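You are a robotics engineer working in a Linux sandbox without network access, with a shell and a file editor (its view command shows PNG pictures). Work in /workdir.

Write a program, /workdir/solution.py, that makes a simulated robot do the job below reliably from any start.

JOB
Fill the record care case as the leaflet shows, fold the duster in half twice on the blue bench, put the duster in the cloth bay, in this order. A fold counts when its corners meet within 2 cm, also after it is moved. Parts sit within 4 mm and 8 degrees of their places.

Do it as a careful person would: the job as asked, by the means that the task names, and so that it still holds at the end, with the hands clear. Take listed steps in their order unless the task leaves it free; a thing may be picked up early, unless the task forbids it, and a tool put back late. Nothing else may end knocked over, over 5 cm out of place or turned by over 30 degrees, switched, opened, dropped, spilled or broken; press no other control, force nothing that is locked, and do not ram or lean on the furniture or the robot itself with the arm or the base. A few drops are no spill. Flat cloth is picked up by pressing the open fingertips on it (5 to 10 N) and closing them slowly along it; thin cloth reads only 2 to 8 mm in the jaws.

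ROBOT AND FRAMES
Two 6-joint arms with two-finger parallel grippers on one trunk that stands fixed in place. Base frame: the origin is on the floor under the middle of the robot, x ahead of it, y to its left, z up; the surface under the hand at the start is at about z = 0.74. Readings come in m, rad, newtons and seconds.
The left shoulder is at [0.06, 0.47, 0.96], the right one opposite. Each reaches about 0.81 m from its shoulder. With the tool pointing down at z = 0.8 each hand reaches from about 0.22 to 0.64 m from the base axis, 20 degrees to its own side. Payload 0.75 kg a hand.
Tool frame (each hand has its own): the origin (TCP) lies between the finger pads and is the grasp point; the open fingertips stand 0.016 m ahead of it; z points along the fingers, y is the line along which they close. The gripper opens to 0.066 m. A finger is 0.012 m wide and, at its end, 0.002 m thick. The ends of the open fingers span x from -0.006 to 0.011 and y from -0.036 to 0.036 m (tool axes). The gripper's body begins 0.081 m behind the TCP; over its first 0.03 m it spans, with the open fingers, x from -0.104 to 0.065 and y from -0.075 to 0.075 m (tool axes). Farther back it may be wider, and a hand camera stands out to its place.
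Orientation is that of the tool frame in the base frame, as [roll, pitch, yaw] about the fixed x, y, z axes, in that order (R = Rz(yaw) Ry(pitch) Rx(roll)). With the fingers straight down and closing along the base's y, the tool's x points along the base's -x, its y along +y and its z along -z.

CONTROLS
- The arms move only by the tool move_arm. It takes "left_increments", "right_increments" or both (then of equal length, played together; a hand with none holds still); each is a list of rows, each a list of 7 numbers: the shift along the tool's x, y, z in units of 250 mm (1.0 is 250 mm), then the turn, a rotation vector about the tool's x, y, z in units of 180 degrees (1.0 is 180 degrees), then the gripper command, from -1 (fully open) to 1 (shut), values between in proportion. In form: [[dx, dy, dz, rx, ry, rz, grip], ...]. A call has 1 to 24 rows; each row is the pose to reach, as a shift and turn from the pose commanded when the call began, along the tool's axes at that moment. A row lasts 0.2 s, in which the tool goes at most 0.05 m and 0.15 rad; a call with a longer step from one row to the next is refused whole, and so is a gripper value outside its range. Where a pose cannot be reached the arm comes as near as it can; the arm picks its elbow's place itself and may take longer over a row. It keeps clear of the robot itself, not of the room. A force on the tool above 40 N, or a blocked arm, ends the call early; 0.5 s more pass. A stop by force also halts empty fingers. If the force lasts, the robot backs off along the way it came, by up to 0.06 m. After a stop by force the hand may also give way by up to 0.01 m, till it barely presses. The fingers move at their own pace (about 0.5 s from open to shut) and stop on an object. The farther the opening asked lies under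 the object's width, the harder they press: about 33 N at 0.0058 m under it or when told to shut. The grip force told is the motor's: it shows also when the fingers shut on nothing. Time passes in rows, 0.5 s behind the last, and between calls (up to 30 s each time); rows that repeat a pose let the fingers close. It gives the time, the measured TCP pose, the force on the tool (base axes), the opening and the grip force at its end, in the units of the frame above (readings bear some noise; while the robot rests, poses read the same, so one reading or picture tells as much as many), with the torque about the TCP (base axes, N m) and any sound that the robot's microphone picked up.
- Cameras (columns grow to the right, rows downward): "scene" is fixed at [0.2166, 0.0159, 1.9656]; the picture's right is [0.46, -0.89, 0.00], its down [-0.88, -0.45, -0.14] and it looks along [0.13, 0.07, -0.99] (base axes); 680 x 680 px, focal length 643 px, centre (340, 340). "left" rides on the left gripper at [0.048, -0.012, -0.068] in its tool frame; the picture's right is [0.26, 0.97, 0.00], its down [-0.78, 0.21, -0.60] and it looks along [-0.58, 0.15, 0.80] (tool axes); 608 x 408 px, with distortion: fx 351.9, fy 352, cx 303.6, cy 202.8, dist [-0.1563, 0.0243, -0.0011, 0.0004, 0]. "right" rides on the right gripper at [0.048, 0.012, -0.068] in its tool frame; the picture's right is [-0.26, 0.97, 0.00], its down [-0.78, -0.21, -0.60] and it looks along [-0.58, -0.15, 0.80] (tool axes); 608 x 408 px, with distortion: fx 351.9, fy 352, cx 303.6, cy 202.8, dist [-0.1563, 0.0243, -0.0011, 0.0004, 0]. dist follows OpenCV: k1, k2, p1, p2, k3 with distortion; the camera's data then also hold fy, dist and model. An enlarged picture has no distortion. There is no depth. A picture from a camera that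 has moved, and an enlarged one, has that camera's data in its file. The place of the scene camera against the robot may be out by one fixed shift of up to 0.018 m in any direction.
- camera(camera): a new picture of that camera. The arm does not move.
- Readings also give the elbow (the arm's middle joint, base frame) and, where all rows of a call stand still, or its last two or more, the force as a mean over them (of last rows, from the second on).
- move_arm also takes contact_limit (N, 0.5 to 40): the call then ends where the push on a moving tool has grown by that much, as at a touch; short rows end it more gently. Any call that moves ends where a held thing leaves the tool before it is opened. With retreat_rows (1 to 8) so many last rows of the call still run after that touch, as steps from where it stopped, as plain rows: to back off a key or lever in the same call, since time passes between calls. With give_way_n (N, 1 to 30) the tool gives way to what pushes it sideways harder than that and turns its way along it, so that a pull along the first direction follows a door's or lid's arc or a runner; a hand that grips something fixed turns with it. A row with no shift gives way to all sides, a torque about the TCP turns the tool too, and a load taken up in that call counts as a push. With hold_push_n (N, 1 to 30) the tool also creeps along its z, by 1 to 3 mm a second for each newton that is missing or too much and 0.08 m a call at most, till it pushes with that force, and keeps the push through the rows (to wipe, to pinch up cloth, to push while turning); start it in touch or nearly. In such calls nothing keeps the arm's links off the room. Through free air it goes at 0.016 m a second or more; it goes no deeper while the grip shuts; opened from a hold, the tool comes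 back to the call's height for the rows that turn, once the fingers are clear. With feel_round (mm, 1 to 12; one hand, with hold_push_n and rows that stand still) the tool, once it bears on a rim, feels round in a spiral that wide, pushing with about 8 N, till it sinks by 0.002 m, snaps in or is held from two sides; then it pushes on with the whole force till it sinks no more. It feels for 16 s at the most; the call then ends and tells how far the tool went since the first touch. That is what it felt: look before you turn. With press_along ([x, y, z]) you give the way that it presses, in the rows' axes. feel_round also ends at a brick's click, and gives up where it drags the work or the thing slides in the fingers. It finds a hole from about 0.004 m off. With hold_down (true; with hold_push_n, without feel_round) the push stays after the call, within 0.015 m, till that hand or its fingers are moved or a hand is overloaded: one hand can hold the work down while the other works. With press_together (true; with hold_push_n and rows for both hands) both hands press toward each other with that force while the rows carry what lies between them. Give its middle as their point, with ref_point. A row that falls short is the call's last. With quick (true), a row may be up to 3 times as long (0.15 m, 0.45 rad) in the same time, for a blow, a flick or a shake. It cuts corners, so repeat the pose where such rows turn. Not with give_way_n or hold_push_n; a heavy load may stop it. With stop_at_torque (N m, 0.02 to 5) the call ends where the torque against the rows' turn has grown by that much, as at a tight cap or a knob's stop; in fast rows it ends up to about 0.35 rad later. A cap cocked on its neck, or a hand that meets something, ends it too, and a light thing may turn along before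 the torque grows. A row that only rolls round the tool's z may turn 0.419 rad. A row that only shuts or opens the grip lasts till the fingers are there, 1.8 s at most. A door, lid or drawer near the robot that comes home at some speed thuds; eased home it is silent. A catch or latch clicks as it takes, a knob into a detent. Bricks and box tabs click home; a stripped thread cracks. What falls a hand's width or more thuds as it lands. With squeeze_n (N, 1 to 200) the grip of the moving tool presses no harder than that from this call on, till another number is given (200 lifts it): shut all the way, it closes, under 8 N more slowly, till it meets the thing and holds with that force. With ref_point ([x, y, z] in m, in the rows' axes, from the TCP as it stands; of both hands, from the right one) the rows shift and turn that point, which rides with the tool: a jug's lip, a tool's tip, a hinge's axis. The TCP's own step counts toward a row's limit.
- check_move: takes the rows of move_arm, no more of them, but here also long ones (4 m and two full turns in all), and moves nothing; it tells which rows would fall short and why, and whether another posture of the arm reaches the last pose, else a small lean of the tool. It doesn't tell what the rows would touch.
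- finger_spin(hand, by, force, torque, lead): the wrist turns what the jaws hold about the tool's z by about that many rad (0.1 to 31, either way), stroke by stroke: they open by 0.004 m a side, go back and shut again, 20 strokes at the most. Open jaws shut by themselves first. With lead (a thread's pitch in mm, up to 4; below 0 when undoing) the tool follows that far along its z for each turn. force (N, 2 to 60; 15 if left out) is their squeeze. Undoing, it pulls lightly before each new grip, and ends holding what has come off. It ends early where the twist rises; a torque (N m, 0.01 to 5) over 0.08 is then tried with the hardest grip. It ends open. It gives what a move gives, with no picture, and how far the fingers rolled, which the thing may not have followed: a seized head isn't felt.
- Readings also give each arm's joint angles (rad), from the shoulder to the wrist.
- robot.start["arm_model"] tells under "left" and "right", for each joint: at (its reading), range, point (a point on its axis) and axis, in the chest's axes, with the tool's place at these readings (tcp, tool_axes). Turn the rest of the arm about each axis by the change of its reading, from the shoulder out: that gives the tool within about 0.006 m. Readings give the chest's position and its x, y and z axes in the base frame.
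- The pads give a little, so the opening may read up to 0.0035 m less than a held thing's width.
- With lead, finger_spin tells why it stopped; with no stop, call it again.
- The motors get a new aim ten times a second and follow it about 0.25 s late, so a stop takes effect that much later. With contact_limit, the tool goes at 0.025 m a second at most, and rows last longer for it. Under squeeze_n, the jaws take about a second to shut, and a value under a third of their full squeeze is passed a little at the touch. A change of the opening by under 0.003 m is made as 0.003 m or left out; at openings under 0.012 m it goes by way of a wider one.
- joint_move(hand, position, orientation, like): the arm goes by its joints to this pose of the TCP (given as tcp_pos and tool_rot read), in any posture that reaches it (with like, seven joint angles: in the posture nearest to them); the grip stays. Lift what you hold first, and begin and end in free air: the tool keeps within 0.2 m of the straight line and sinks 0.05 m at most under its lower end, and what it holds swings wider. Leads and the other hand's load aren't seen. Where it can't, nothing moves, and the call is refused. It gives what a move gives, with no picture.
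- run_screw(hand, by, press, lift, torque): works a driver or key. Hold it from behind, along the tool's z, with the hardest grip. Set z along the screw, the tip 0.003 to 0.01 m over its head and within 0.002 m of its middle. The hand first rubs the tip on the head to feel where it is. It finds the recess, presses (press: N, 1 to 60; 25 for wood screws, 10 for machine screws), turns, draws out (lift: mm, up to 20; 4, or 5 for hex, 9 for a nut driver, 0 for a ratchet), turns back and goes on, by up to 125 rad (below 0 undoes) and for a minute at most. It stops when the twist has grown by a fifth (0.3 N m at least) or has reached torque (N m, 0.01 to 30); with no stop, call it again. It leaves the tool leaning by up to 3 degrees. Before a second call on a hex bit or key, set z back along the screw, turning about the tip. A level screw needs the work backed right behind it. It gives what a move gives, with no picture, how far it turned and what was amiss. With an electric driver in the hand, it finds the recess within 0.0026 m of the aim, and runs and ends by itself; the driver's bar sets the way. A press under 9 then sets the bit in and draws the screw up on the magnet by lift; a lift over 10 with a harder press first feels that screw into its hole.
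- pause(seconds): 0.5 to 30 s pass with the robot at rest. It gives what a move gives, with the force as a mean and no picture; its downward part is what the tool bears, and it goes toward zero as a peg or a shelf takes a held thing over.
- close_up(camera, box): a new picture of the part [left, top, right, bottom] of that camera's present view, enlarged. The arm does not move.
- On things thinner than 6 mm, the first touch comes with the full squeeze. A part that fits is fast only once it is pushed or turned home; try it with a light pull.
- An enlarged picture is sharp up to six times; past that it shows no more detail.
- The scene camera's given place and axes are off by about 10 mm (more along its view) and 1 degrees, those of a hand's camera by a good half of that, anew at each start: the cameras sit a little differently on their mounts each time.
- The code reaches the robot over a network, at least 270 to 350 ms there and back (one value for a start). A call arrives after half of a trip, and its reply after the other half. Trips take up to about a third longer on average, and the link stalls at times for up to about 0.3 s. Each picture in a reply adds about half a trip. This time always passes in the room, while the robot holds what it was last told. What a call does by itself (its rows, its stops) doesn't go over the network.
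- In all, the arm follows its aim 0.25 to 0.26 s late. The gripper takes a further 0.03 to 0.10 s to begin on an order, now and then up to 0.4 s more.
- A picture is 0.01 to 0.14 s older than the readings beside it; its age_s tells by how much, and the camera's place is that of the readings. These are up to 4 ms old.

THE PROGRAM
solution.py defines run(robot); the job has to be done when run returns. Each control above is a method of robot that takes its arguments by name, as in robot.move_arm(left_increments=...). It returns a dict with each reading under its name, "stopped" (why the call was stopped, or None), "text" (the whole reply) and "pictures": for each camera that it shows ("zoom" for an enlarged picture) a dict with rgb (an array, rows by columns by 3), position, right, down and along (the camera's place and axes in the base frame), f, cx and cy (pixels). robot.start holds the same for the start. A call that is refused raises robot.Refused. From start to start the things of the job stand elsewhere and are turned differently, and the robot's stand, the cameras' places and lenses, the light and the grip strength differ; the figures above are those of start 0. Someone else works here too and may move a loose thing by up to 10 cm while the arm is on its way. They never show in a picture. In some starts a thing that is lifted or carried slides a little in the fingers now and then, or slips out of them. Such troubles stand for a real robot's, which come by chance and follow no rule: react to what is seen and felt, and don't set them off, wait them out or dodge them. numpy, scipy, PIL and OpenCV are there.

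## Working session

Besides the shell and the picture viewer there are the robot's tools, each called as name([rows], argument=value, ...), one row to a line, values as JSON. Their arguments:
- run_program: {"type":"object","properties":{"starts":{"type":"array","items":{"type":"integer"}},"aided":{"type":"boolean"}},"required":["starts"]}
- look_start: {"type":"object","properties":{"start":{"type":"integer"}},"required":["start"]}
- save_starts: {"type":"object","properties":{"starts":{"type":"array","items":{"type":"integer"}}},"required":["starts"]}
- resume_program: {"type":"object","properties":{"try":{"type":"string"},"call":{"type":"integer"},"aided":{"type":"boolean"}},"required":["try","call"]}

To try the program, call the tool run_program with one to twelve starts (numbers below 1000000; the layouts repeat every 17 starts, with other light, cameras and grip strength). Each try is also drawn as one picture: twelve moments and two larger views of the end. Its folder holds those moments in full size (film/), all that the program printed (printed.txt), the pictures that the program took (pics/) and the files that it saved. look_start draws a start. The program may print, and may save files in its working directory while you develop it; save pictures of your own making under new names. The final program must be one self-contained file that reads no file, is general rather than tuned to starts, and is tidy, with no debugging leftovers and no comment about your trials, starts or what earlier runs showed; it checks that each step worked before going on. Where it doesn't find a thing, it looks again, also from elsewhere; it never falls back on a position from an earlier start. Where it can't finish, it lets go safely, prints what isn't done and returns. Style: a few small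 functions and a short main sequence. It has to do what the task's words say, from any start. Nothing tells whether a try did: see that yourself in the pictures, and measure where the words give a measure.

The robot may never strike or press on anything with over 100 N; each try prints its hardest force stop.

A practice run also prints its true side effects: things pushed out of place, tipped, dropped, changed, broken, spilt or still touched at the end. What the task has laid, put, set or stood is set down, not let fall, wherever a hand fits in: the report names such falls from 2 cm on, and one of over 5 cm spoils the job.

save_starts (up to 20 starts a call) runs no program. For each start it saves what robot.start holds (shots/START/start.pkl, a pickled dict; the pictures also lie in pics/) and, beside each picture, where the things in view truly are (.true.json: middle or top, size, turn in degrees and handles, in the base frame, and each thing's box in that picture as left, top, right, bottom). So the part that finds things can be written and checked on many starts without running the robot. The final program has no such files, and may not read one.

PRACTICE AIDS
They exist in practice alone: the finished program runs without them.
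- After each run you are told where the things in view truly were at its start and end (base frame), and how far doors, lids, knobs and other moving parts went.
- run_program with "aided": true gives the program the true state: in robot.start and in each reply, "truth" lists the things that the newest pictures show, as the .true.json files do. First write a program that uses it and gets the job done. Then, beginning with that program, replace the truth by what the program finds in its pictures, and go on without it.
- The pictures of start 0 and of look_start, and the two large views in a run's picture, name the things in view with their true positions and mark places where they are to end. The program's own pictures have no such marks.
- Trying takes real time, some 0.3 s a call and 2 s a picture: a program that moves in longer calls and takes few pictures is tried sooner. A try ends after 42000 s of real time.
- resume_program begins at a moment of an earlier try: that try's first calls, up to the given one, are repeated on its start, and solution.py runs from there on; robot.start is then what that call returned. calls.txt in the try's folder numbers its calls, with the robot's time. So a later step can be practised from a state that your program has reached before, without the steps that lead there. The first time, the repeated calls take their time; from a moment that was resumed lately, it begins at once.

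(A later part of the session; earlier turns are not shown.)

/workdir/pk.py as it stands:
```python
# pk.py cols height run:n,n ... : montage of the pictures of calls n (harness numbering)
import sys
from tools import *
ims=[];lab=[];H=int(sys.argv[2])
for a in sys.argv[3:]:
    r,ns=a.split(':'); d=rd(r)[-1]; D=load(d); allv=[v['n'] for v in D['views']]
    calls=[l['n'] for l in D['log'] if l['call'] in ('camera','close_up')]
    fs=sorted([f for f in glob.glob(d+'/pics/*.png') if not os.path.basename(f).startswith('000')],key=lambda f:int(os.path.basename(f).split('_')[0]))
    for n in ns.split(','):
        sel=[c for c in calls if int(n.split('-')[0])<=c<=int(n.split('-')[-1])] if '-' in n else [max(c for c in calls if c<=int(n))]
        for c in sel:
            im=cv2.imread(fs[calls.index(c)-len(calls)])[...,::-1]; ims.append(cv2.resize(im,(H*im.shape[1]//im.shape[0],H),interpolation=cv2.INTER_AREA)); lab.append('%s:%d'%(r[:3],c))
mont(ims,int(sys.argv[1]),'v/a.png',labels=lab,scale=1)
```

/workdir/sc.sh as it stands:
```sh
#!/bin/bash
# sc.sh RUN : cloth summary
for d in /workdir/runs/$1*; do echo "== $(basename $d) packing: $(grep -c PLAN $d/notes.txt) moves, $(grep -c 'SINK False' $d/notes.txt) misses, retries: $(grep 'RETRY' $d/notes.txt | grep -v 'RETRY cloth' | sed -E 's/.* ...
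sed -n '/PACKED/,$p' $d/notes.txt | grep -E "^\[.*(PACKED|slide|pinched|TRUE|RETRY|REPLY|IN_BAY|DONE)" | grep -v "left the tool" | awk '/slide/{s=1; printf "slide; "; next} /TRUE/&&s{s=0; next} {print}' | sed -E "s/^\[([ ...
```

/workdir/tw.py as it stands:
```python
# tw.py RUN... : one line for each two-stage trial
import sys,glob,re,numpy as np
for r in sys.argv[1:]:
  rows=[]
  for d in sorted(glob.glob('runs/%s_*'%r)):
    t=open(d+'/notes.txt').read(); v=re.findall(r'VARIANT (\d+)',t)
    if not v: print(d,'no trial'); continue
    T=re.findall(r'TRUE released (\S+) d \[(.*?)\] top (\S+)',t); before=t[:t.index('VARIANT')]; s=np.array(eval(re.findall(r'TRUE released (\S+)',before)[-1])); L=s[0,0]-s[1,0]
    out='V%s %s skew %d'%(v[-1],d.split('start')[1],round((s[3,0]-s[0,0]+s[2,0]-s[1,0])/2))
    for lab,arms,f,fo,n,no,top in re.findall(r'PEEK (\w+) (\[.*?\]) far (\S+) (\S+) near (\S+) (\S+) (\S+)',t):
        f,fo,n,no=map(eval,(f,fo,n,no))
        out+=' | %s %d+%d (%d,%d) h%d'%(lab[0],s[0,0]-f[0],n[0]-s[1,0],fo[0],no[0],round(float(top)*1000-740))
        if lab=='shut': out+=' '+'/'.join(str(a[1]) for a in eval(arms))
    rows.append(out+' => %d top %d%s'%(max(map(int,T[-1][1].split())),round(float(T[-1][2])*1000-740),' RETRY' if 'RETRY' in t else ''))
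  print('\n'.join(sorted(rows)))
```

run_program(starts=[222,220,223,225,226,229,2041,2042,2043,2044,2045,2047], aided=true)

```text
start 222: the program ran to its end; ended at 1008 s after 433 calls; force stops 0; side effects: none; picture: runs/179_start222/film.png
truly, at the start (base frame, m): wash bottle middle [0.651, -0.145, 0.788], turned -109.0 degrees; stylus fluid bottle middle [0.596, -0.24, 0.771], turned -86.0 degrees; stylus brush middle [0.539, -0.373, 0.761], turned -102.0 degrees; record weight middle [0.619, -0.073, 0.762], turned -94.0 degrees; single adapter middle [0.542, -0.129, 0.754], turned -108.0 degrees; bubble level middle [0.643, -0.209, 0.753], turned -93.0 degrees; record brush middle [0.581, 0.018, 0.755], turned -45.0 degrees; spare stylus pod middle [0.547, -0.258, 0.756], turned -78.0 degrees; duster middle [0.47, 0.271, 0.742], its own corners [[0.301, 0.39, 0.741], [0.341, 0.115, 0.741], [0.637, 0.146, 0.741], [0.594, 0.438, 0.741]], 98% lying open; blue bench top [0.625, 0.1, 0.74], turned -90.0 degrees; cloth bay top [0.4, -0.071, 0.746], turned -90.0 degrees; record care case middle [0.4, -0.155, 0.755], turned -90.0 degrees
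truly, at the end (base frame, m): wash bottle middle [0.466, -0.201, 0.794], turned -139.0 degrees; stylus fluid bottle middle [0.467, -0.256, 0.777], turned -102.0 degrees; stylus brush middle [0.466, -0.309, 0.767], turned 28.0 degrees; record weight middle [0.401, -0.204, 0.768], turned -64.0 degrees; single adapter middle [0.4, -0.264, 0.76], turned -48.0 degrees; bubble level middle [0.4, -0.312, 0.759], turned 153.0 degrees; record brush middle [0.334, -0.225, 0.761], turned -90.0 degrees; spare stylus pod middle [0.334, -0.308, 0.762], turned 0.0 degrees; duster middle [0.405, -0.078, 0.748], its own corners [[0.485, -0.02, 0.747], [0.484, -0.02, 0.75], [0.485, -0.017, 0.748], [0.484, -0.018, 0.747]], 26% lying open; blue bench top [0.625, 0.1, 0.74], turned -90.0 degrees; cloth bay top [0.4, -0.071, 0.746], turned -90.0 degrees

start 220: the program ran to its end; ended at 1157 s after 466 calls; force stops 0; side effects: none; picture: runs/179_start220/film.png
truly, at the start (base frame, m): wash bottle middle [0.649, -0.145, 0.788], turned -81.0 degrees; stylus fluid bottle middle [0.598, -0.219, 0.771], turned -103.0 degrees; stylus brush middle [0.595, -0.339, 0.761], turned -55.0 degrees; record weight middle [0.63, -0.061, 0.762], turned -107.0 degrees; single adapter middle [0.55, -0.142, 0.754], turned -84.0 degrees; bubble level middle [0.562, -0.269, 0.753], turned -77.0 degrees; record brush middle [0.574, 0.05, 0.755], turned -65.0 degrees; spare stylus pod middle [0.635, -0.287, 0.756], turned -115.0 degrees; duster middle [0.47, 0.271, 0.742], its own corners [[0.301, 0.39, 0.741], [0.341, 0.115, 0.741], [0.637, 0.146, 0.741], [0.594, 0.438, 0.741]], 98% lying open; blue bench top [0.625, 0.1, 0.74], turned -90.0 degrees; cloth bay top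 [0.4, -0.071, 0.746], turned -90.0 degrees; record care case middle [0.4, -0.155, 0.755], turned -90.0 degrees
truly, at the end (base frame, m): wash bottle middle [0.466, -0.202, 0.794], turned -22.0 degrees; stylus fluid bottle middle [0.466, -0.257, 0.777], turned -118.0 degrees; stylus brush middle [0.467, -0.309, 0.767], turned 34.0 degrees; record weight middle [0.401, -0.204, 0.768], turned -62.0 degrees; single adapter middle [0.399, -0.265, 0.76], turned -23.0 degrees; bubble level middle [0.399, -0.314, 0.759], turned -17.0 degrees; record brush middle [0.334, -0.224, 0.761], turned -90.0 degrees; spare stylus pod middle [0.333, -0.308, 0.762], turned 89.0 degrees; duster middle [0.339, 0.151, 0.743], its own corners [[0.271, 0.222, 0.741], [0.27, 0.217, 0.744], [0.267, 0.219, 0.743], [0.268, 0.223, 0.742]], 25% lying open; blue bench top [0.625, 0.1, 0.74], turned -90.0 degrees; cloth bay top [0.4, -0.071, 0.746], turned -90.0 degrees
Stopped: the duster does not lie folded in its bay. Not done: put the duster in its bay.

start 223: the program ran to its end; ended at 1307 s after 551 calls; force stops 0; side effects: none; picture: runs/179_start223/film.png
truly, at the start (base frame, m): wash bottle middle [0.595, -0.103, 0.788], turned -98.0 degrees; stylus fluid bottle middle [0.651, -0.128, 0.771], turned -69.0 degrees; stylus brush middle [0.581, -0.349, 0.761], turned -61.0 degrees; record weight middle [0.64, -0.028, 0.762], turned -97.0 degrees; single adapter middle [0.561, -0.18, 0.754], turned -74.0 degrees; bubble level middle [0.638, -0.187, 0.753], turned -108.0 degrees; record brush middle [0.568, 0.007, 0.755], turned -88.0 degrees; spare stylus pod middle [0.586, -0.261, 0.756], turned -70.0 degrees; duster middle [0.47, 0.271, 0.742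], its own corners [[0.301, 0.39, 0.741], [0.341, 0.115, 0.741], [0.637, 0.146, 0.741], [0.594, 0.438, 0.741]], 98% lying open; blue bench top [0.625, 0.1, 0.74], turned -90.0 degrees; cloth bay top [0.4, -0.071, 0.746], turned -90.0 degrees; record care case middle [0.4, -0.155, 0.755], turned -90.0 degrees
truly, at the end (base frame, m): wash bottle middle [0.464, -0.202, 0.794], turned -98.0 degrees; stylus fluid bottle middle [0.464, -0.256, 0.777], turned -130.0 degrees; stylus brush middle [0.465, -0.309, 0.767], turned 58.0 degrees; record weight middle [0.399, -0.204, 0.768], turned -98.0 degrees; single adapter middle [0.398, -0.264, 0.76], turned -15.0 degrees; bubble level middle [0.399, -0.313, 0.759], turned 134.0 degrees; record brush middle [0.333, -0.224, 0.761], turned -90.0 degrees; spare stylus pod middle [0.332, -0.309, 0.762], turned 0.0 degrees; duster middle [0.335, 0.132, 0.743], its own corners [[0.269, 0.216, 0.741], [0.27, 0.209, 0.742], [0.227, 0.126, 0.736], [0.228, 0.125, 0.735]], 31% lying open; blue bench top [0.625, 0.1, 0.74], turned -90.0 degrees; cloth bay top [0.399, -0.071, 0.746], turned -90.0 degrees
Stopped: the duster's outline was not found. Not done: fold the duster twice; put the duster in its bay.

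start 225: the program ran to its end; ended at 1239 s after 539 calls; force stops 0; side effects: none; picture: runs/179_start225/film.png
truly, at the start (base frame, m): wash bottle middle [0.652, -0.155, 0.788], turned -71.0 degrees; stylus fluid bottle middle [0.707, -0.162, 0.771], turned -68.0 degrees; stylus brush middle [0.587, -0.321, 0.761], turned -76.0 degrees; record weight middle [0.635, -0.061, 0.762], turned -55.0 degrees; single adapter middle [0.554, -0.172, 0.754], turned -95.0 degrees; bubble level middle [0.549, -0.273, 0.753], turned -105.0 degrees; record brush middle [0.542, -0.004, 0.755], turned -98.0 degrees; spare stylus pod middle [0.631, -0.255, 0.756], turned -56.0 degrees; duster middle [0.47, 0.271, 0.742], its own corners [[0.301, 0.39, 0.741], [0.341, 0.115, 0.741], [0.637, 0.146, 0.741], [0.594, 0.439, 0.741]], 98% lying open; blue bench top [0.625, 0.1, 0.74], turned -90.0 degrees; cloth bay top [0.4, -0.071, 0.746], turned -90.0 degrees; record care case middle [0.4, -0.155, 0.755], turned -90.0 degrees
truly, at the end (base frame, m): wash bottle middle [0.468, -0.2, 0.794], turned 6.0 degrees; stylus fluid bottle middle [0.468, -0.256, 0.777], turned -8.0 degrees; stylus brush middle [0.468, -0.307, 0.767], turned 45.0 degrees; record weight middle [0.402, -0.203, 0.768], turned -24.0 degrees; single adapter middle [0.402, -0.262, 0.76], turned -19.0 degrees; bubble level middle [0.402, -0.312, 0.759], turned -44.0 degrees; record brush middle [0.336, -0.223, 0.761], turned -90.0 degrees; spare stylus pod middle [0.335, -0.308, 0.762], turned -180.0 degrees; duster middle [0.398, -0.061, 0.748], its own corners [[0.468, 0.01, 0.747], [0.465, 0.011, 0.749], [0.466, 0.012, 0.748], [0.466, 0.011, 0.747]], 26% lying open; blue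 bench top [0.625, 0.1, 0.74], turned -90.0 degrees; cloth bay top [0.401, -0.07, 0.746], turned -90.0 degrees

start 226: the program ran to its end; ended at 1108 s after 451 calls; force stops 0; side effects: none; picture: runs/179_start226/film.png
truly, at the start (base frame, m): wash bottle middle [0.644, -0.158, 0.788], turned -56.0 degrees; stylus fluid bottle middle [0.667, -0.229, 0.771], turned -64.0 degrees; stylus brush middle [0.55, -0.337, 0.761], turned -75.0 degrees; record weight middle [0.561, -0.075, 0.762], turned -99.0 degrees; single adapter middle [0.563, -0.152, 0.754], turned -68.0 degrees; bubble level middle [0.612, -0.238, 0.753], turned -85.0 degrees; record brush middle [0.574, 0.059, 0.755], turned -74.0 degrees; spare stylus pod middle [0.642, -0.331, 0.756], turned -52.0 degrees; duster middle [0.47, 0.271, 0.742], its own corners [[0.301, 0.39, 0.741], [0.341, 0.115, 0.741], [0.637, 0.146, 0.741], [0.594, 0.438, 0.741]], 98% lying open; blue bench top [0.625, 0.1, 0.74], turned -90.0 degrees; cloth bay top [0.4, -0.071, 0.746], turned -90.0 degrees; record care case middle [0.4, -0.155, 0.755], turned -90.0 degrees
truly, at the end (base frame, m): wash bottle middle [0.466, -0.2, 0.794], turned -100.0 degrees; stylus fluid bottle middle [0.467, -0.256, 0.777], turned -124.0 degrees; stylus brush middle [0.465, -0.309, 0.767], turned 14.0 degrees; record weight middle [0.399, -0.203, 0.768], turned -68.0 degrees; single adapter middle [0.4, -0.264, 0.76], turned -23.0 degrees; bubble level middle [0.401, -0.313, 0.759], turned 155.0 degrees; record brush middle [0.334, -0.224, 0.761], turned -90.0 degrees; spare stylus pod middle [0.335, -0.308, 0.762], turned -180.0 degrees; duster middle [0.4, -0.067, 0.75], its own corners [[0.469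, 0.004, 0.747], [0.468, 0.004, 0.749], [0.469, 0.006, 0.748], [0.467, 0.005, 0.747]], 26% lying open; blue bench top [0.625, 0.1, 0.74], turned -90.0 degrees; cloth bay top [0.4, -0.071, 0.746], turned -90.0 degrees

start 229: the program ran to its end; ended at 1264 s after 523 calls; force stops 0; side effects: none; picture: runs/179_start229/film.png
truly, at the start (base frame, m): wash bottle middle [0.616, -0.142, 0.788], turned -70.0 degrees; stylus fluid bottle middle [0.6, -0.244, 0.771], turned -57.0 degrees; stylus brush middle [0.507, -0.371, 0.761], turned -93.0 degrees; record weight middle [0.55, -0.088, 0.762], turned -85.0 degrees; single adapter middle [0.551, -0.167, 0.754], turned -82.0 degrees; bubble level middle [0.548, -0.248, 0.753], turned -85.0 degrees; record brush middle [0.567, 0.009, 0.755], turned -91.0 degrees; spare stylus pod middle [0.62, -0.322, 0.756], turned -108.0 degrees; duster middle [0.47, 0.271, 0.742], its own corners [[0.301, 0.39, 0.741], [0.341, 0.115, 0.741], [0.637, 0.146, 0.741], [0.594, 0.438, 0.741]], 98% lying open; blue bench top [0.625, 0.1, 0.74], turned -90.0 degrees; cloth bay top [0.4, -0.071, 0.746], turned -90.0 degrees; record care case middle [0.4, -0.155, 0.755], turned -90.0 degrees
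truly, at the end (base frame, m): wash bottle middle [0.467, -0.201, 0.794], turned -100.0 degrees; stylus fluid bottle middle [0.467, -0.257, 0.777], turned -58.0 degrees; stylus brush middle [0.466, -0.309, 0.767], turned 56.0 degrees; record weight middle [0.4, -0.204, 0.768], turned -40.0 degrees; single adapter middle [0.401, -0.264, 0.76], turned -8.0 degrees; bubble level middle [0.399, -0.313, 0.759], turned 5.0 degrees; record brush middle [0.334, -0.225, 0.761], turned 90.0 degrees; spare stylus pod middle [0.335, -0.309, 0.762], turned 180.0 degrees; duster middle [0.408, -0.079, 0.748], its own corners [[0.49, -0.027, 0.747], [0.49, -0.024, 0.75], [0.49, -0.021, 0.748], [0.49, -0.023, 0.747]], 26% lying open; blue bench top [0.625, 0.1, 0.74], turned -90.0 degrees; cloth bay top [0.4, -0.071, 0.746], turned -90.0 degrees

start 2041: the program ran to its end; ended at 1461 s after 599 calls; force stops 0; side effects: none; picture: runs/179_start2041/film.png
truly, at the start (base frame, m): wash bottle middle [0.651, -0.145, 0.788], turned -109.0 degrees; stylus fluid bottle middle [0.596, -0.24, 0.771], turned -86.0 degrees; stylus brush middle [0.539, -0.373, 0.761], turned -102.0 degrees; record weight middle [0.619, -0.073, 0.762], turned -94.0 degrees; single adapter middle [0.542, -0.129, 0.754], turned -108.0 degrees; bubble level middle [0.643, -0.209, 0.753], turned -93.0 degrees; record brush middle [0.581, 0.018, 0.755], turned -45.0 degrees; spare stylus pod middle [0.547, -0.258, 0.756], turned -78.0 degrees; duster middle [0.47, 0.271, 0.742], its own corners [[0.301, 0.39, 0.741], [0.341, 0.115, 0.741], [0.637, 0.146, 0.741], [0.594, 0.438, 0.741]], 98% lying open; blue bench top [0.625, 0.1, 0.74], turned -90.0 degrees; cloth bay top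 [0.4, -0.071, 0.746], turned -90.0 degrees; record care case middle [0.4, -0.155, 0.755], turned -90.0 degrees
truly, at the end (base frame, m): wash bottle middle [0.467, -0.2, 0.794], turned -154.0 degrees; stylus fluid bottle middle [0.467, -0.256, 0.777], turned -101.0 degrees; stylus brush middle [0.466, -0.308, 0.767], turned 16.0 degrees; record weight middle [0.401, -0.204, 0.768], turned -108.0 degrees; single adapter middle [0.4, -0.264, 0.76], turned -47.0 degrees; bubble level middle [0.401, -0.313, 0.759], turned 148.0 degrees; record brush middle [0.335, -0.225, 0.761], turned -90.0 degrees; spare stylus pod middle [0.335, -0.308, 0.762], turned -1.0 degrees; duster middle [0.479, 0.123, 0.741], its own corners [[0.634, 0.183, 0.742], [0.343, 0.201, 0.741], [0.338, 0.198, 0.741], [0.631, 0.182, 0.741]], 49% lying open; blue bench top [0.625, 0.1, 0.74], turned -90.0 degrees; cloth bay top [0.4, -0.071, 0.746], turned -90.0 degrees
Stopped: there is no room for the hand at the duster. Not done: fold the duster twice; put the duster in its bay.

start 2042: the program ran to its end; ended at 992 s after 405 calls; force stops 0; side effects: none; picture: runs/179_start2042/film.png
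truly, at the start (base frame, m): wash bottle middle [0.595, -0.103, 0.788], turned -98.0 degrees; stylus fluid bottle middle [0.651, -0.128, 0.771], turned -69.0 degrees; stylus brush middle [0.581, -0.349, 0.761], turned -61.0 degrees; record weight middle [0.64, -0.028, 0.762], turned -97.0 degrees; single adapter middle [0.561, -0.18, 0.754], turned -74.0 degrees; bubble level middle [0.638, -0.187, 0.753], turned -108.0 degrees; record brush middle [0.568, 0.007, 0.755], turned -88.0 degrees; spare stylus pod middle [0.586, -0.261, 0.756], turned -70.0 degrees; duster middle [0.47, 0.271, 0.742], its own corners [[0.301, 0.39, 0.741], [0.341, 0.115, 0.741], [0.637, 0.146, 0.741], [0.594, 0.438, 0.741]], 98% lying open; blue bench top [0.625, 0.1, 0.74], turned -90.0 degrees; cloth bay top [0.4, -0.071, 0.746], turned -90.0 degrees; record care case middle [0.4, -0.155, 0.755], turned -90.0 degrees
truly, at the end (base frame, m): wash bottle middle [0.467, -0.199, 0.794], turned -97.0 degrees; stylus fluid bottle middle [0.469, -0.254, 0.777], turned -128.0 degrees; stylus brush middle [0.469, -0.306, 0.767], turned -16.0 degrees; record weight middle [0.403, -0.202, 0.768], turned -81.0 degrees; single adapter middle [0.403, -0.262, 0.76], turned -11.0 degrees; bubble level middle [0.403, -0.31, 0.759], turned 132.0 degrees; record brush middle [0.336, -0.222, 0.761], turned -89.0 degrees; spare stylus pod middle [0.336, -0.307, 0.762], turned 0.0 degrees; duster middle [0.34, 0.153, 0.743], its own corners [[0.273, 0.208, 0.741], [0.272, 0.24, 0.742], [0.269, 0.24, 0.741], [0.27, 0.201, 0.741]], 29% lying open; blue bench top [0.625, 0.1, 0.74], turned -90.0 degrees; cloth bay top [0.402, -0.069, 0.746], turned -90.0 degrees
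Stopped: the duster's corners do not meet. Not done: fold the duster twice; put the duster in its bay.

start 2043: the program ran to its end; ended at 1018 s after 435 calls; force stops 0; side effects: none; picture: runs/179_start2043/film.png
truly, at the start (base frame, m): wash bottle middle [0.613, -0.144, 0.788], turned -91.0 degrees; stylus fluid bottle middle [0.612, -0.245, 0.771], turned -79.0 degrees; stylus brush middle [0.549, -0.333, 0.761], turned -105.0 degrees; record weight middle [0.571, -0.071, 0.762], turned -89.0 degrees; single adapter middle [0.557, -0.194, 0.754], turned -79.0 degrees; bubble level middle [0.56, -0.271, 0.753], turned -114.0 degrees; record brush middle [0.599, 0.037, 0.755], turned -92.0 degrees; spare stylus pod middle [0.618, -0.326, 0.756], turned -89.0 degrees; duster middle [0.47, 0.271, 0.742], its own corners [[0.301, 0.39, 0.741], [0.341, 0.115, 0.741], [0.637, 0.146, 0.741], [0.594, 0.438, 0.741]], 98% lying open; blue bench top [0.625, 0.1, 0.74], turned -90.0 degrees; cloth bay top [0.4, -0.071, 0.746], turned -90.0 degrees; record care case middle [0.4, -0.155, 0.755], turned -90.0 degrees; leaflet middle [0.798, -0.12, 0.873], turned -100.0 degrees
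truly, at the end (base frame, m): wash bottle middle [0.467, -0.201, 0.794], turned -45.0 degrees; stylus fluid bottle middle [0.467, -0.257, 0.777], turned -78.0 degrees; stylus brush middle [0.467, -0.309, 0.767], turned -13.0 degrees; record weight middle [0.4, -0.204, 0.768], turned -57.0 degrees; single adapter middle [0.401, -0.264, 0.76], turned -2.0 degrees; bubble level middle [0.399, -0.313, 0.759], turned -68.0 degrees; record brush middle [0.335, -0.225, 0.761], turned 90.0 degrees; spare stylus pod middle [0.334, -0.308, 0.762], turned 180.0 degrees; duster middle [0.403, -0.073, 0.748], its own corners [[0.483, -0.01, 0.747], [0.477, -0.008, 0.75], [0.478, -0.006, 0.748], [0.478, -0.007, 0.747]], 26% lying open; blue bench top [0.625, 0.1, 0.74], turned -90.0 degrees; cloth bay top [0.4, -0.071, 0.746], turned -90.0 degrees

start 2044: the program ran to its end; ended at 1214 s after 510 calls; force stops 0; side effects: none; picture: runs/179_start2044/film.png
truly, at the start (base frame, m): wash bottle middle [0.652, -0.155, 0.788], turned -71.0 degrees; stylus fluid bottle middle [0.706, -0.163, 0.771], turned -68.0 degrees; stylus brush middle [0.587, -0.321, 0.761], turned -76.0 degrees; record weight middle [0.635, -0.062, 0.762], turned -55.0 degrees; single adapter middle [0.554, -0.172, 0.754], turned -95.0 degrees; bubble level middle [0.549, -0.273, 0.753], turned -105.0 degrees; record brush middle [0.542, -0.004, 0.755], turned -98.0 degrees; spare stylus pod middle [0.63, -0.255, 0.756], turned -56.0 degrees; duster middle [0.47, 0.271, 0.742], its own corners [[0.301, 0.39, 0.741], [0.341, 0.115, 0.741], [0.637, 0.146, 0.741], [0.594, 0.438, 0.741]], 98% lying open; blue bench top [0.625, 0.1, 0.74], turned -90.0 degrees; cloth bay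 top [0.4, -0.071, 0.746], turned -90.0 degrees; record care case middle [0.4, -0.155, 0.755], turned -90.0 degrees
truly, at the end (base frame, m): wash bottle middle [0.466, -0.199, 0.794], turned 4.0 degrees; stylus fluid bottle middle [0.467, -0.256, 0.777], turned -24.0 degrees; stylus brush middle [0.466, -0.308, 0.767], turned 44.0 degrees; record weight middle [0.401, -0.204, 0.768], turned -24.0 degrees; single adapter middle [0.401, -0.263, 0.76], turned -19.0 degrees; bubble level middle [0.401, -0.312, 0.759], turned -45.0 degrees; record brush middle [0.334, -0.224, 0.761], turned -90.0 degrees; spare stylus pod middle [0.336, -0.309, 0.762], turned 1.0 degrees; duster middle [0.401, -0.069, 0.748], its own corners [[0.479, -0.005, 0.747], [0.472, -0.001, 0.75], [0.472, 0.001, 0.748], [0.476, -0.002, 0.747]], 27% lying open; blue bench top [0.625, 0.1, 0.74], turned -90.0 degrees; cloth bay top [0.4, -0.071, 0.746], turned -90.0 degrees

start 2045: the program ran to its end; ended at 1085 s after 449 calls; force stops 0; side effects: none; picture: runs/179_start2045/film.png
truly, at the start (base frame, m): wash bottle middle [0.644, -0.158, 0.788], turned -56.0 degrees; stylus fluid bottle middle [0.667, -0.229, 0.771], turned -64.0 degrees; stylus brush middle [0.55, -0.337, 0.761], turned -75.0 degrees; record weight middle [0.561, -0.075, 0.762], turned -99.0 degrees; single adapter middle [0.563, -0.152, 0.754], turned -68.0 degrees; bubble level middle [0.612, -0.238, 0.753], turned -85.0 degrees; record brush middle [0.574, 0.059, 0.755], turned -74.0 degrees; spare stylus pod middle [0.642, -0.331, 0.756], turned -52.0 degrees; duster middle [0.47, 0.271, 0.742], its own corners [[0.301, 0.39, 0.741], [0.341, 0.115, 0.741], [0.637, 0.146,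 0.741], [0.594, 0.438, 0.741]], 98% lying open; blue bench top [0.625, 0.1, 0.74], turned -90.0 degrees; cloth bay top [0.4, -0.071, 0.746], turned -90.0 degrees
truly, at the end (base frame, m): wash bottle middle [0.467, -0.2, 0.794], turned -100.0 degrees; stylus fluid bottle middle [0.467, -0.256, 0.777], turned -125.0 degrees; stylus brush middle [0.467, -0.308, 0.767], turned 12.0 degrees; record weight middle [0.4, -0.203, 0.768], turned -68.0 degrees; single adapter middle [0.401, -0.264, 0.76], turned -27.0 degrees; bubble level middle [0.402, -0.312, 0.759], turned 155.0 degrees; record brush middle [0.334, -0.224, 0.761], turned -90.0 degrees; spare stylus pod middle [0.334, -0.309, 0.762], turned -180.0 degrees; duster middle [0.399, -0.065, 0.75], its own corners [[0.464, 0.009, 0.747], [0.464, 0.008, 0.75], [0.464, 0.01, 0.748], [0.463, 0.01, 0.747]], 25% lying open; blue bench top [0.625, 0.1, 0.74], turned -90.0 degrees; cloth bay top [0.401, -0.071, 0.746], turned -90.0 degrees

start 2047: the program ran to its end; ended at 1226 s after 510 calls; force stops 0; side effects: none; picture: runs/179_start2047/film.png
truly, at the start (base frame, m): wash bottle middle [0.683, -0.301, 0.788], turned -70.0 degrees; stylus fluid bottle middle [0.623, -0.301, 0.771], turned -59.0 degrees; stylus brush middle [0.65, -0.492, 0.761], turned -99.0 degrees; record weight middle [0.635, -0.212, 0.762], turned -78.0 degrees; single adapter middle [0.541, -0.311, 0.754], turned -95.0 degrees; bubble level middle [0.613, -0.451, 0.753], turned -89.0 degrees; record brush middle [0.543, -0.22, 0.755], turned -88.0 degrees; spare stylus pod middle [0.684, -0.413, 0.756], turned -61.0 degrees; duster middle [0.47, 0.071, 0.742], its own corners [[0.301, 0.19,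 0.741], [0.341, -0.085, 0.741], [0.637, -0.054, 0.741], [0.594, 0.238, 0.741]], 98% lying open; blue bench top [0.625, -0.1, 0.74], turned -90.0 degrees; cloth bay top [0.4, -0.271, 0.746], turned -90.0 degrees; record care case middle [0.4, -0.355, 0.755], turned -90.0 degrees
truly, at the end (base frame, m): wash bottle middle [0.467, -0.4, 0.794], turned -130.0 degrees; stylus fluid bottle middle [0.468, -0.457, 0.777], turned -80.0 degrees; stylus brush middle [0.468, -0.508, 0.767], turned 171.0 degrees; record weight middle [0.401, -0.405, 0.768], turned -3.0 degrees; single adapter middle [0.401, -0.464, 0.76], turned -155.0 degrees; bubble level middle [0.402, -0.513, 0.759], turned -149.0 degrees; record brush middle [0.335, -0.425, 0.761], turned 91.0 degrees; spare stylus pod middle [0.336, -0.509, 0.762], turned -180.0 degrees; duster middle [0.403, -0.27, 0.748], its own corners [[0.477, -0.202, 0.747], [0.474, -0.202, 0.75], [0.475, -0.2, 0.748], [0.476, -0.201, 0.747]], 25% lying open; blue bench top [0.625, -0.1, 0.74], turned -90.0 degrees; cloth bay top [0.401, -0.271, 0.746], turned -90.0 degrees; record care case middle [0.401, -0.355, 0.755], turned -90.0 degrees
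solution.py:1935: RuntimeWarning: invalid value encountered in arccos
  def axis(T): return (np.degrees(np.arccos(T[2,2])).round().item(),np.degrees(bearing(T[:3,2])).round().item())
```

```bash
cd /workdir; ./sc.sh 179 | cut -c1-620; grep -h -E "SPOT|tip|pinched|pressed" runs/179_start220/notes.txt | tail -16 | cut -c1-170
```

```text
== 179_start2041 packing: 11 moves, 3 misses, retries: rb 'stopped in row 10 (right hand): the held thing;
291 PACKED;slide; [334 841] pinched [r 1.7 l 1.7];352 released [298 297 5 2 300 299] top 0.75;387 pinched [r 3.4 l 1.7];392 RETRY cloth Retrythe left jaws have missed a layer or hold a lump [0.0017 0.0034];404 released [265 268 6 3 269 272] top 0.767;slide; [458 1120] pinched [r 2.5 l 2.1];463 RETRY cloth Retrythe left jaws have missed a layer or hold a lump [0.0021 0.0025];475 released [265 267 6 2 270 272] top 0.766;slide; [529 1285] pinched [r 2.7 l 2.1];534 RETRY cloth Retrythe left jaws have missed a layer or hold a lump [0.0021 0.0027];546 released [256 267 1 11 257 268] top 0.767;slide; slide; ;
<run_path>.Unfinished: there is no room for the hand at the duster
== 179_start2042 packing: 12 moves, 2 misses, retries: 
283 PACKED;slide; [325 811] pinched [r 1.9 l 1.9];343 released [296 298 2 3 294 296] top 0.751;377 pinched [r 2.2 l 4.1];398 released [32 32 8 3 39 39] top 0.758;
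<run_path>.Unfinished: the duster's corners do not meet
== 179_start2043 packing: 10 moves, 2 misses, retries: 
249 PACKED;slide; [294 725] pinched [r 1.9 l 1.9];312 released [298 300 2 3 296 298] top 0.751;347 pinched [r 2.6 l 4.8];368 released [5 5 6 2 4 2] top 0.752;404 pinched [r 2.6];406 SPOT pinched 2.6 [152545] K [-1113792] ang 135 len 178 spread 6;427 released [7 6 6 3 3 1] top 0.762;435 END [7 6 6 3 3 1] top 0.762;435 IN_BAY True;435 DONE;
== 179_start2044 packing: 14 moves, 1 misses, retries: 
330 PACKED;slide; [372 927] pinched [r 1.6 l 1.8];390 released [298 300 2 3 297 299] top 0.751;423 pinched [r 2.9 l 3.1];444 released [9 7 4 2 5 3] top 0.752;479 pinched [r 2.5];481 SPOT pinched 2.5 [1125511] K [-1223712] ang 139 len 178 spread 8;502 released [9 9 4 3 5 5] top 0.759;510 END [9 9 4 3 5 5] top 0.759;510 IN_BAY True;510 DONE;
== 179_start2045 packing: 10 moves, 3 misses, retries: 
264 PACKED;slide; [309 778] pinched [r 2.0 l 2.0];327 released [297 299 2 2 296 298] top 0.75;362 pinched [r 2.3 l 4.6];383 released [5 4 3 1 2 1] top 0.751;418 pinched [r 2.3];420 SPOT pinched 2.3 [925817] K [-1243732] ang 139 len 176 spread 4;441 released [3 1 1 3 4 1] top 0.766;449 END [3 1 1 3 4 1] top 0.766;449 IN_BAY True;449 DONE;
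== 179_start2047 packing: 13 moves, 6 misses, retries: ssp 'the spare stylus pod is not where it was');rb 'the record brush cannot go in as it is held');rb 'the record brush is not where it was');
321 PACKED;slide; [365 916] pinched [r 1.9 l 1.8];383 released [297 298 2 1 296 297] top 0.749;418 pinched [r 3.4 l 4.2];439 released [3 2 1 1 2 1] top 0.749;475 pinched [r 2.6];477 SPOT pinched 2.6 [144419] K [-1225582] ang 139 len 179 spread 4;502 released [4 3 1 3 4 2] top 0.756;510 END [4 3 1 3 4 2] top 0.756;510 IN_BAY True;510 DONE;
== 179_start220 packing: 10 moves, 2 misses, retries: 
260 PACKED;slide; [305 764] pinched [r 1.7 l 1.9];323 released [299 302 3 5 296 299] top 0.752;358 pinched [r 1.9 l 2.9];379 released [6 5 3 4 7 4] top 0.76;404 released [6 5 3 4 7 4] top 0.76;422 released [6 5 3 4 7 4] top 0.76;440 released [6 5 3 4 7 4] top 0.76;458 released [6 5 3 4 7 4] top 0.76;466 END [6 5 3 4 7 4] top 0.76;466 IN_BAY False;
<run_path>.Unfinished: the duster does not lie folded in its bay
== 179_start222 packing: 10 moves, 0 misses, retries: 
248 PACKED;slide; [293 718] pinched [r 1.6 l 1.8];311 released [299 298 2 2 300 299] top 0.748;346 pinched [r 3.6 l 3.2];367 released [3 2 1 2 3 1] top 0.753;402 pinched [r 2.4];404 SPOT pinched 2.4 [82539] K [-1063833] ang 131 len 173 spread 4;425 released [3 3 2 4 4 2] top 0.759;433 END [3 3 2 4 4 2] top 0.759;433 IN_BAY True;433 DONE;
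== 179_start223 packing: 12 moves, 1 misses, retries: 
281 PACKED;slide; [324 790] pinched [r 1.7 l 1.7];342 released [298 298 3 1 299 299] top 0.753;375 pinched [r 2.0 l 2.0];380 RETRY cloth Retrythe left jaws have missed a layer or hold a lump [0.002 0.002];392 released [260 264 3 4 262 266] top 0.769;slide; [445 1060] pinched [r 2.4 l 1.7];450 RETRY cloth Retrythe left jaws have missed a layer or hold a lump [0.0017 0.0024];462 released [267 273 5 6 272 278] top 0.767;slide; [515 1220] pinched [r 3.7 l 2.4];536 released [ 7 99 100 94 94 2] top 0.766;
<run_path>.Unfinished: the duster's outline was not found
== 179_start225 packing: 14 moves, 5 misses, retries: 
354 PACKED;slide; [400 958] pinched [r 1.7 l 2.0];418 released [299 299 3 1 299 299] top 0.751;452 pinched [r 2.6 l 3.8];473 released [5 3 2 2 3 1] top 0.751;508 pinched [r 2.6];510 SPOT pinched 2.6 [725214] K [-1223752] ang 136 len 180 spread 4;531 released [4 3 2 2 2 1] top 0.759;539 END [4 3 2 2 2 1] top 0.759;539 IN_BAY True;539 DONE;
== 179_start226 packing: 11 moves, 0 misses, retries: rb 'stopped in row 6 (left hand): the held thing l;
271 PACKED;slide; [313 805] pinched [r 1.6 l 1.9];331 released [298 299 2 2 297 298] top 0.748;364 pinched [r 2.2 l 4.6];385 released [3 3 1 2 4 4] top 0.751;420 pinched [r 2.4];422 SPOT pinched 2.4 [92538] K [-1243722] ang 138 len 178 spread 4;443 released [2 2 2 2 2 2] top 0.767;451 END [2 2 2 2 2 2] top 0.767;451 IN_BAY True;451 DONE;
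== 179_start229 packing: 13 moves, 5 misses, retries: sa 'the single adapter cannot go in as it is held';ssp 'stopped in row 8 (right hand): the held thing;
340 PACKED;slide; [383 966] pinched [r 2.0 l 2.0];401 released [299 300 2 1 298 299] top 0.75;436 pinched [r 4.0 l 3.6];457 released [6 4 4 2 3 1] top 0.75;492 pinched [r 2.6];494 SPOT pinched 2.6 [925612] K [-1203762] ang 137 len 177 spread 6;515 released [4 6 4 4 3 2] top 0.762;523 END [4 6 4 4 3 2] top 0.762;523 IN_BAY True;523 DONE;
[271 689] pressed [('l', '[1,1,1]', 'roll', np.float64(0.005), 'lean', 0.0, 11.0)]
[290 742] pressed [('r', '[2,1,2]', 'roll', np.float64(-0.001), 'lean', 0.5, 17.0), ('l', '[1,0,2]', 'roll', np.float64(-0.001), 'lean', -0.0, 24.0)]
[305 764] pinched [('r', 1.7), ('l', 1.9)]
[336 849] pressed [('r', '[1,1,2]', 'roll', np.float64(0.002), 'lean', 0.58, 24.0), ('l', '[0,-1,1]', 'roll', np.float64(-0.003), 'lean', -0.25, 30.0)]
[355 874] pressed [('r', '[1,2,2]', 'roll', np.float64(0.003), 'lean', 0.61, 28.0), ('l', '[0,1,1]', 'roll', np.float64(0.001), 'lean', -0.25, 26.0)]
[358 884] pinched [('r', 1.9), ('l', 2.9)]
```

```bash
cd /workdir && sed -n '/released.*6  *5/,$p' runs/179_start220/notes.txt | head -8 | cut -c1-200; python3 tw.py 179 | cut -c1-200; python3 pk.py 4 300 179_start220:379-404
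```

```text
[379 931] TRUE released [[-129,377,1],[-130,372,4],[-133,374,3],[-132,378,2]] d [6 5 3 4 7 4] top 0.76
[386 950] see l [[-130,226],[18,223],[21,377],[-133,377]] spans [[147,154],[151,154]] off [[4,0],[3,-5],[0,-3],[1,1]]
[387 950] SURVEY [('bl', [-0.0, -0.0]), ('sa', [-0.0, -0.0]), ('rw', [-0.0, -0.0]), ('ssp', [-0.0, -0.0]), ('rb', [-0.0, -0.0]), ('sfb', [-0.0, 0.0]), ('sb', [0.0, 0.0]), ('wb', [0.0, 0.0])] case [ 38
[394 970] see r [[-130,224],[19,237],[22,380],[-133,379]] spans [[150,155],[155,143]] off [[4,-2],[3,-7],[0,-5],[1,-1]]
[404 996] TRUE released [[-129,377,1],[-130,372,4],[-133,374,3],[-132,378,2]] d [6 5 3 4 7 4] top 0.76
[405 996] SURVEY [('bl', [-0.0, -0.0]), ('sa', [-0.0, -0.0]), ('rw', [-0.0, -0.0]), ('ssp', [-0.0, -0.0]), ('rb', [-0.0, -0.0]), ('sfb', [-0.0, 0.0]), ('sb', [0.0, 0.0]), ('wb', [0.0, 0.0])] case [ 38
[412 1017] see r [[-130,224],[19,237],[22,380],[-133,379]] spans [[149,155],[155,143]] off [[4,-2],[3,-7],[0,-5],[1,-1]]
[422 1043] TRUE released [[-129,377,1],[-130,372,4],[-133,374,3],[-132,378,2]] d [6 5 3 4 7 4] top 0.76
V0 2041 skew 2 | h 10+11 (3,1) h17 | w 8+9 (2,0) h19 | s 17+20 (4,-2) h25 3.4/1.7 | w -5+27 (3,0) h21 | s 0+40 (4,-3) h26 2.5/2.1 | w -27+50 (0,-2) h20 | s -22+70 (1,-11) h27 2.7/2.1 => 296 top 10 RET
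V0 2042 skew -2 | h 9+9 (-2,-3) h16 | w 9+7 (-1,-3) h18 | s 20+15 (-1,-2) h24 2.2/4.1 => 39 top 18
V0 2043 skew -2 | h 9+13 (-2,-3) h18 | w 8+12 (-2,-2) h18 | s 14+20 (-1,-3) h23 2.6/4.8 => 7 top 22
V0 2044 skew -2 | h 11+9 (-1,-2) h18 | w 11+7 (0,-1) h19 | s 18+17 (-1,-2) h29 2.9/3.1 => 9 top 19
V0 2045 skew -2 | h 7+11 (-1,-2) h18 | w 7+10 (-2,-2) h19 | s 15+19 (-1,-2) h25 2.3/4.6 => 4 top 26
V0 2047 skew -1 | h 6+12 (-1,-2) h17 | w 6+12 (0,-2) h20 | s 13+21 (0,-1) h22 3.4/4.2 => 4 top 16 RETRY
V0 220 skew -3 | h 9+9 (-2,-3) h15 | w 11+9 (-1,-3) h19 | s 19+22 (0,-4) h28 1.9/2.9 => 7 top 20
V0 222 skew 1 | h 10+11 (2,0) h18 | w 8+11 (1,0) h19 | s 17+22 (2,-1) h25 3.6/3.2 => 4 top 19
V0 223 skew 0 | h 12+9 (3,0) h17 | w 10+8 (3,0) h19 | s 17+23 (2,-5) h30 2.0/2.0 | w -3+29 (2,-4) h21 | s -1+35 (5,-6) h27 2.4/1.7 | w -29+51 (-1,-3) h19 | s -23+63 (0,-7) h31 3.7/2.4 => 100 top 26 RE
V0 225 skew 0 | h 10+12 (1,0) h17 | w 9+11 (1,0) h19 | s 17+20 (0,-2) h24 2.6/3.8 => 4 top 19
V0 226 skew -1 | h 10+11 (-1,-2) h19 | w 10+10 (0,-2) h21 | s 17+17 (-1,-2) h29 2.2/4.6 => 2 top 27 RETRY
V0 229 skew -1 | h 7+12 (-1,-2) h16 | w 8+12 (-1,-2) h20 | s 15+22 (0,-2) h26 4.0/3.6 => 6 top 22 RETRY
```

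View /workdir/v/a.png

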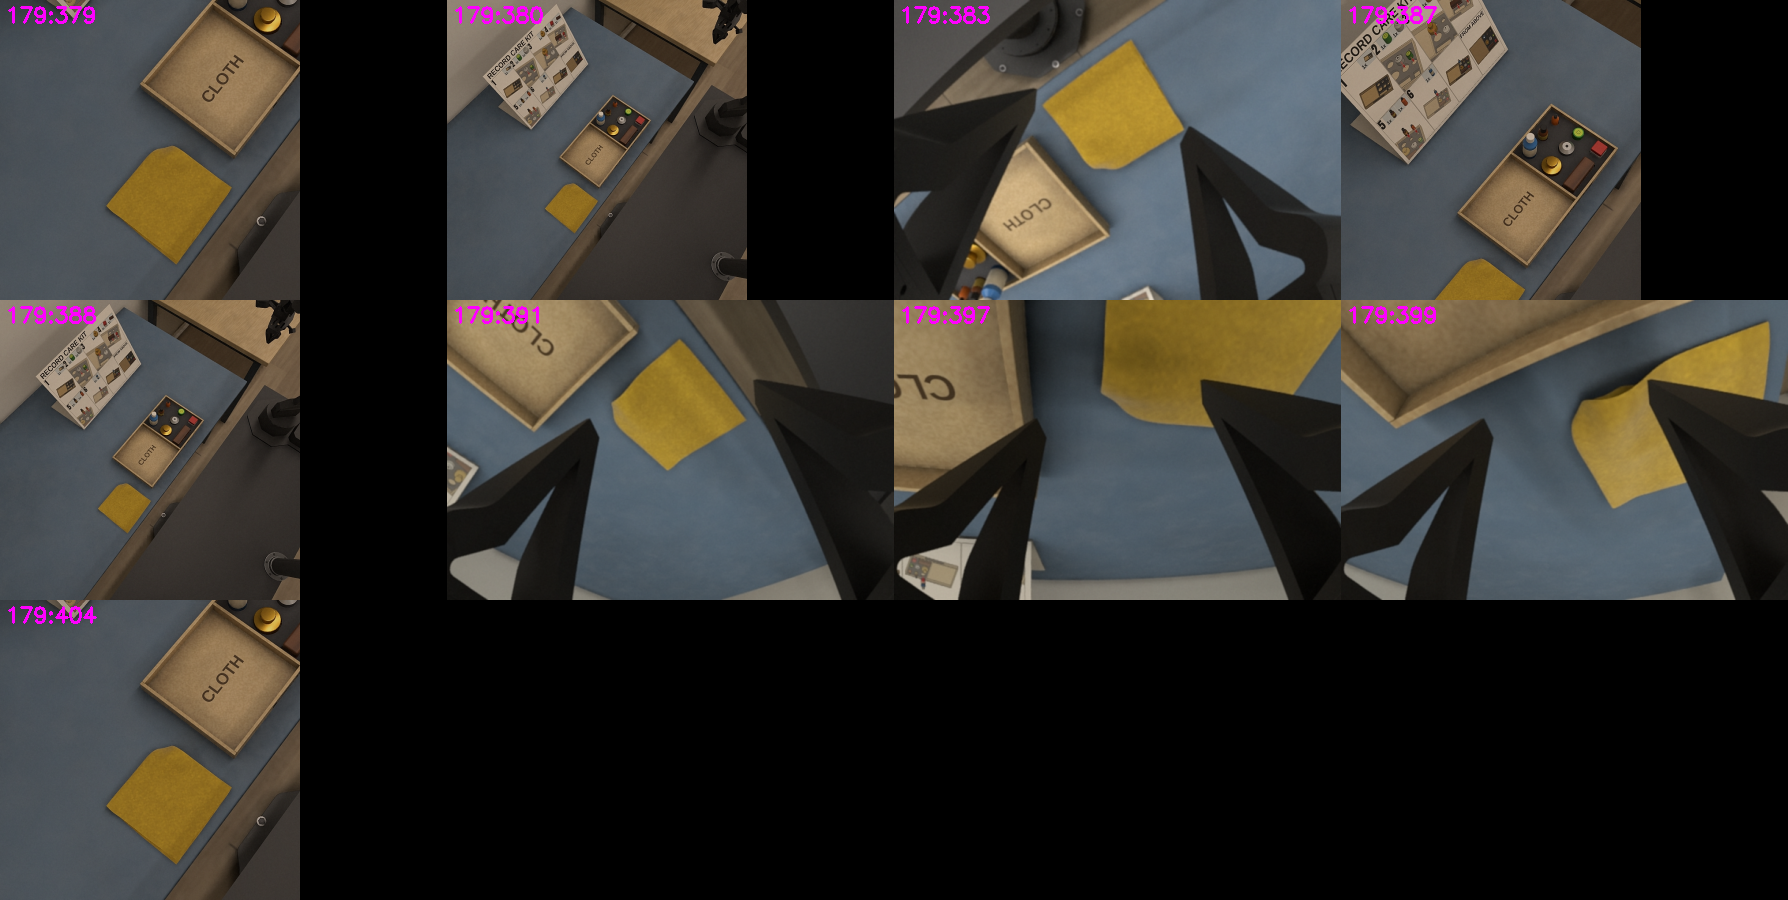

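```bash
cd /workdir && cat t81.py; cat pj.py; python3 t81.py 179
```

```text
# wave apex at the free edge, against the stage-2 finger centre
from tools import *
import re,sys,subprocess
def profile(v,F,h=0.018):
    us,ws=np.arange(-0.02,0.0201,0.00025),np.arange(-0.012,0.03,0.00025)
    P=apply(F,lift(grid(us,ws),h)).reshape(len(us),len(ws),3); px=v.project(P)
    y=-v.tints(px)[...,1]; return us,(y>0.45).sum(1)*0.25-12,v.colours(px)
rows=[];ims=[];lab=[]
for r in sys.argv[1:]:
  tw={l.split()[1]:l for l in subprocess.run(['python3','tw.py',r],capture_output=True,text=True).stdout.split('\n') if l.startswith('V')}
  for d in sorted(glob.glob('/workdir/runs/%s_*'%r)):
    t=open(d+'/notes.txt').read(); m=re.findall(r'\[(\d+) \d+\] PEEK wave',t)
    if not m: continue
    n=int(m[0]); D=load(d); L,R=arms_of(d); v=view(d,n)
    p=[int(k) for k in re.findall(r'\[(\d+) \d+\] pressed',t) if int(k)>n][0]
    L.read([x for x in D['log'] if x['n']<=p and 'left_tcp_pos' in x['r']][-1]['r']); tc=present_touch(L,np.pi/2)
    F=flat(tc[0],tc[1],BENCH,tc[3]-np.pi/2)
    us,e,im=profile(v,F); sel=np.abs(us)<0.011; es=np.convolve(e,np.ones(5)/5,'same'); k=np.argmax(np.where(sel,es,-99))
    s=d.split('start')[1]; l=tw[s]
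    rows.append('%s apex %5.1f out %4.1f open %.0f | %s'%(r,us[k]*1000,es[k],L.opening*1000,re.sub(r'\| h [^|]*','',l)[:80]+l[l.index('=>'):][:6]*(len(l)>105)))
    im=np.ascontiguousarray(np.clip(im.transpose(1,0,2)[::-1]*1.3,0,255).astype(np.uint8)); cv2.line(im,(80,0),(80,20),(255,0,0)); ims.append(im); lab.append(s)
print('\n'.join(rows)); mont(ims,9,'v/a.png',labels=lab,scale=1)
# pj.py cols run:n,n ... : enlarged jaws region of hand pictures, upright
import sys
from tools import *
ims=[];lab=[]
for a in sys.argv[2:]:
    r,ns=a.split(':'); d=rd(r)[-1]
    for n in eval(ns+','):
        im=view(d,n).rgb[40:230,215:485][::-1,::-1]; ims.append(cv2.resize(np.clip(im*1.25,0,255).astype(np.uint8),None,fx=1.4,fy=1.4,interpolation=cv2.INTER_CUBIC)); lab.append('%s:%d'%(r[9:],n))
mont(ims,int(sys.argv[1]),'v/a.png',labels=lab,scale=1)
179 apex  -2.0 out 10.6 open 28 | V0 2041 skew 2 | w 8+9 (2,0) h19 | s 17+20 (4,-2) h25 3.4/1.7 | w -5+27 (3,0) h2=> 296
179 apex  -2.7 out 12.0 open 27 | V0 2042 skew -2 | w 9+7 (-1,-3) h18 | s 20+15 (-1,-2) h24 2.2/4.1 => 39 top 18
179 apex  -1.5 out 12.0 open 27 | V0 2043 skew -2 | w 8+12 (-2,-2) h18 | s 14+20 (-1,-3) h23 2.6/4.8 => 7 top 22
179 apex  -2.7 out 12.2 open 28 | V0 2044 skew -2 | w 11+7 (0,-1) h19 | s 18+17 (-1,-2) h29 2.9/3.1 => 9 top 19
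179 apex  -2.7 out 12.2 open 28 | V0 2045 skew -2 | w 7+10 (-2,-2) h19 | s 15+19 (-1,-2) h25 2.3/4.6 => 4 top 26
179 apex  -2.5 out 11.5 open 28 | V0 2047 skew -1 | w 6+12 (0,-2) h20 | s 13+21 (0,-1) h22 3.4/4.2 => 4 top 16 RET
179 apex  -1.5 out 10.3 open 28 | V0 220 skew -3 | w 11+9 (-1,-3) h19 | s 19+22 (0,-4) h28 1.9/2.9 => 7 top 20
179 apex  -0.5 out 10.8 open 28 | V0 222 skew 1 | w 8+11 (1,0) h19 | s 17+22 (2,-1) h25 3.6/3.2 => 4 top 19
179 apex  -2.5 out 11.1 open 28 | V0 223 skew 0 | w 10+8 (3,0) h19 | s 17+23 (2,-5) h30 2.0/2.0 | w -3+29 (2,-4) h=> 100
179 apex  -0.2 out 10.5 open 28 | V0 225 skew 0 | w 9+11 (1,0) h19 | s 17+20 (0,-2) h24 2.6/3.8 => 4 top 19
179 apex  -2.2 out 10.8 open 28 | V0 226 skew -1 | w 10+10 (0,-2) h21 | s 17+17 (-1,-2) h29 2.2/4.6 => 2 top 27 RE
179 apex  -1.2 out 10.8 open 28 | V0 229 skew -1 | w 8+12 (-1,-2) h20 | s 15+22 (0,-2) h26 4.0/3.6 => 6 top 22 RET
```

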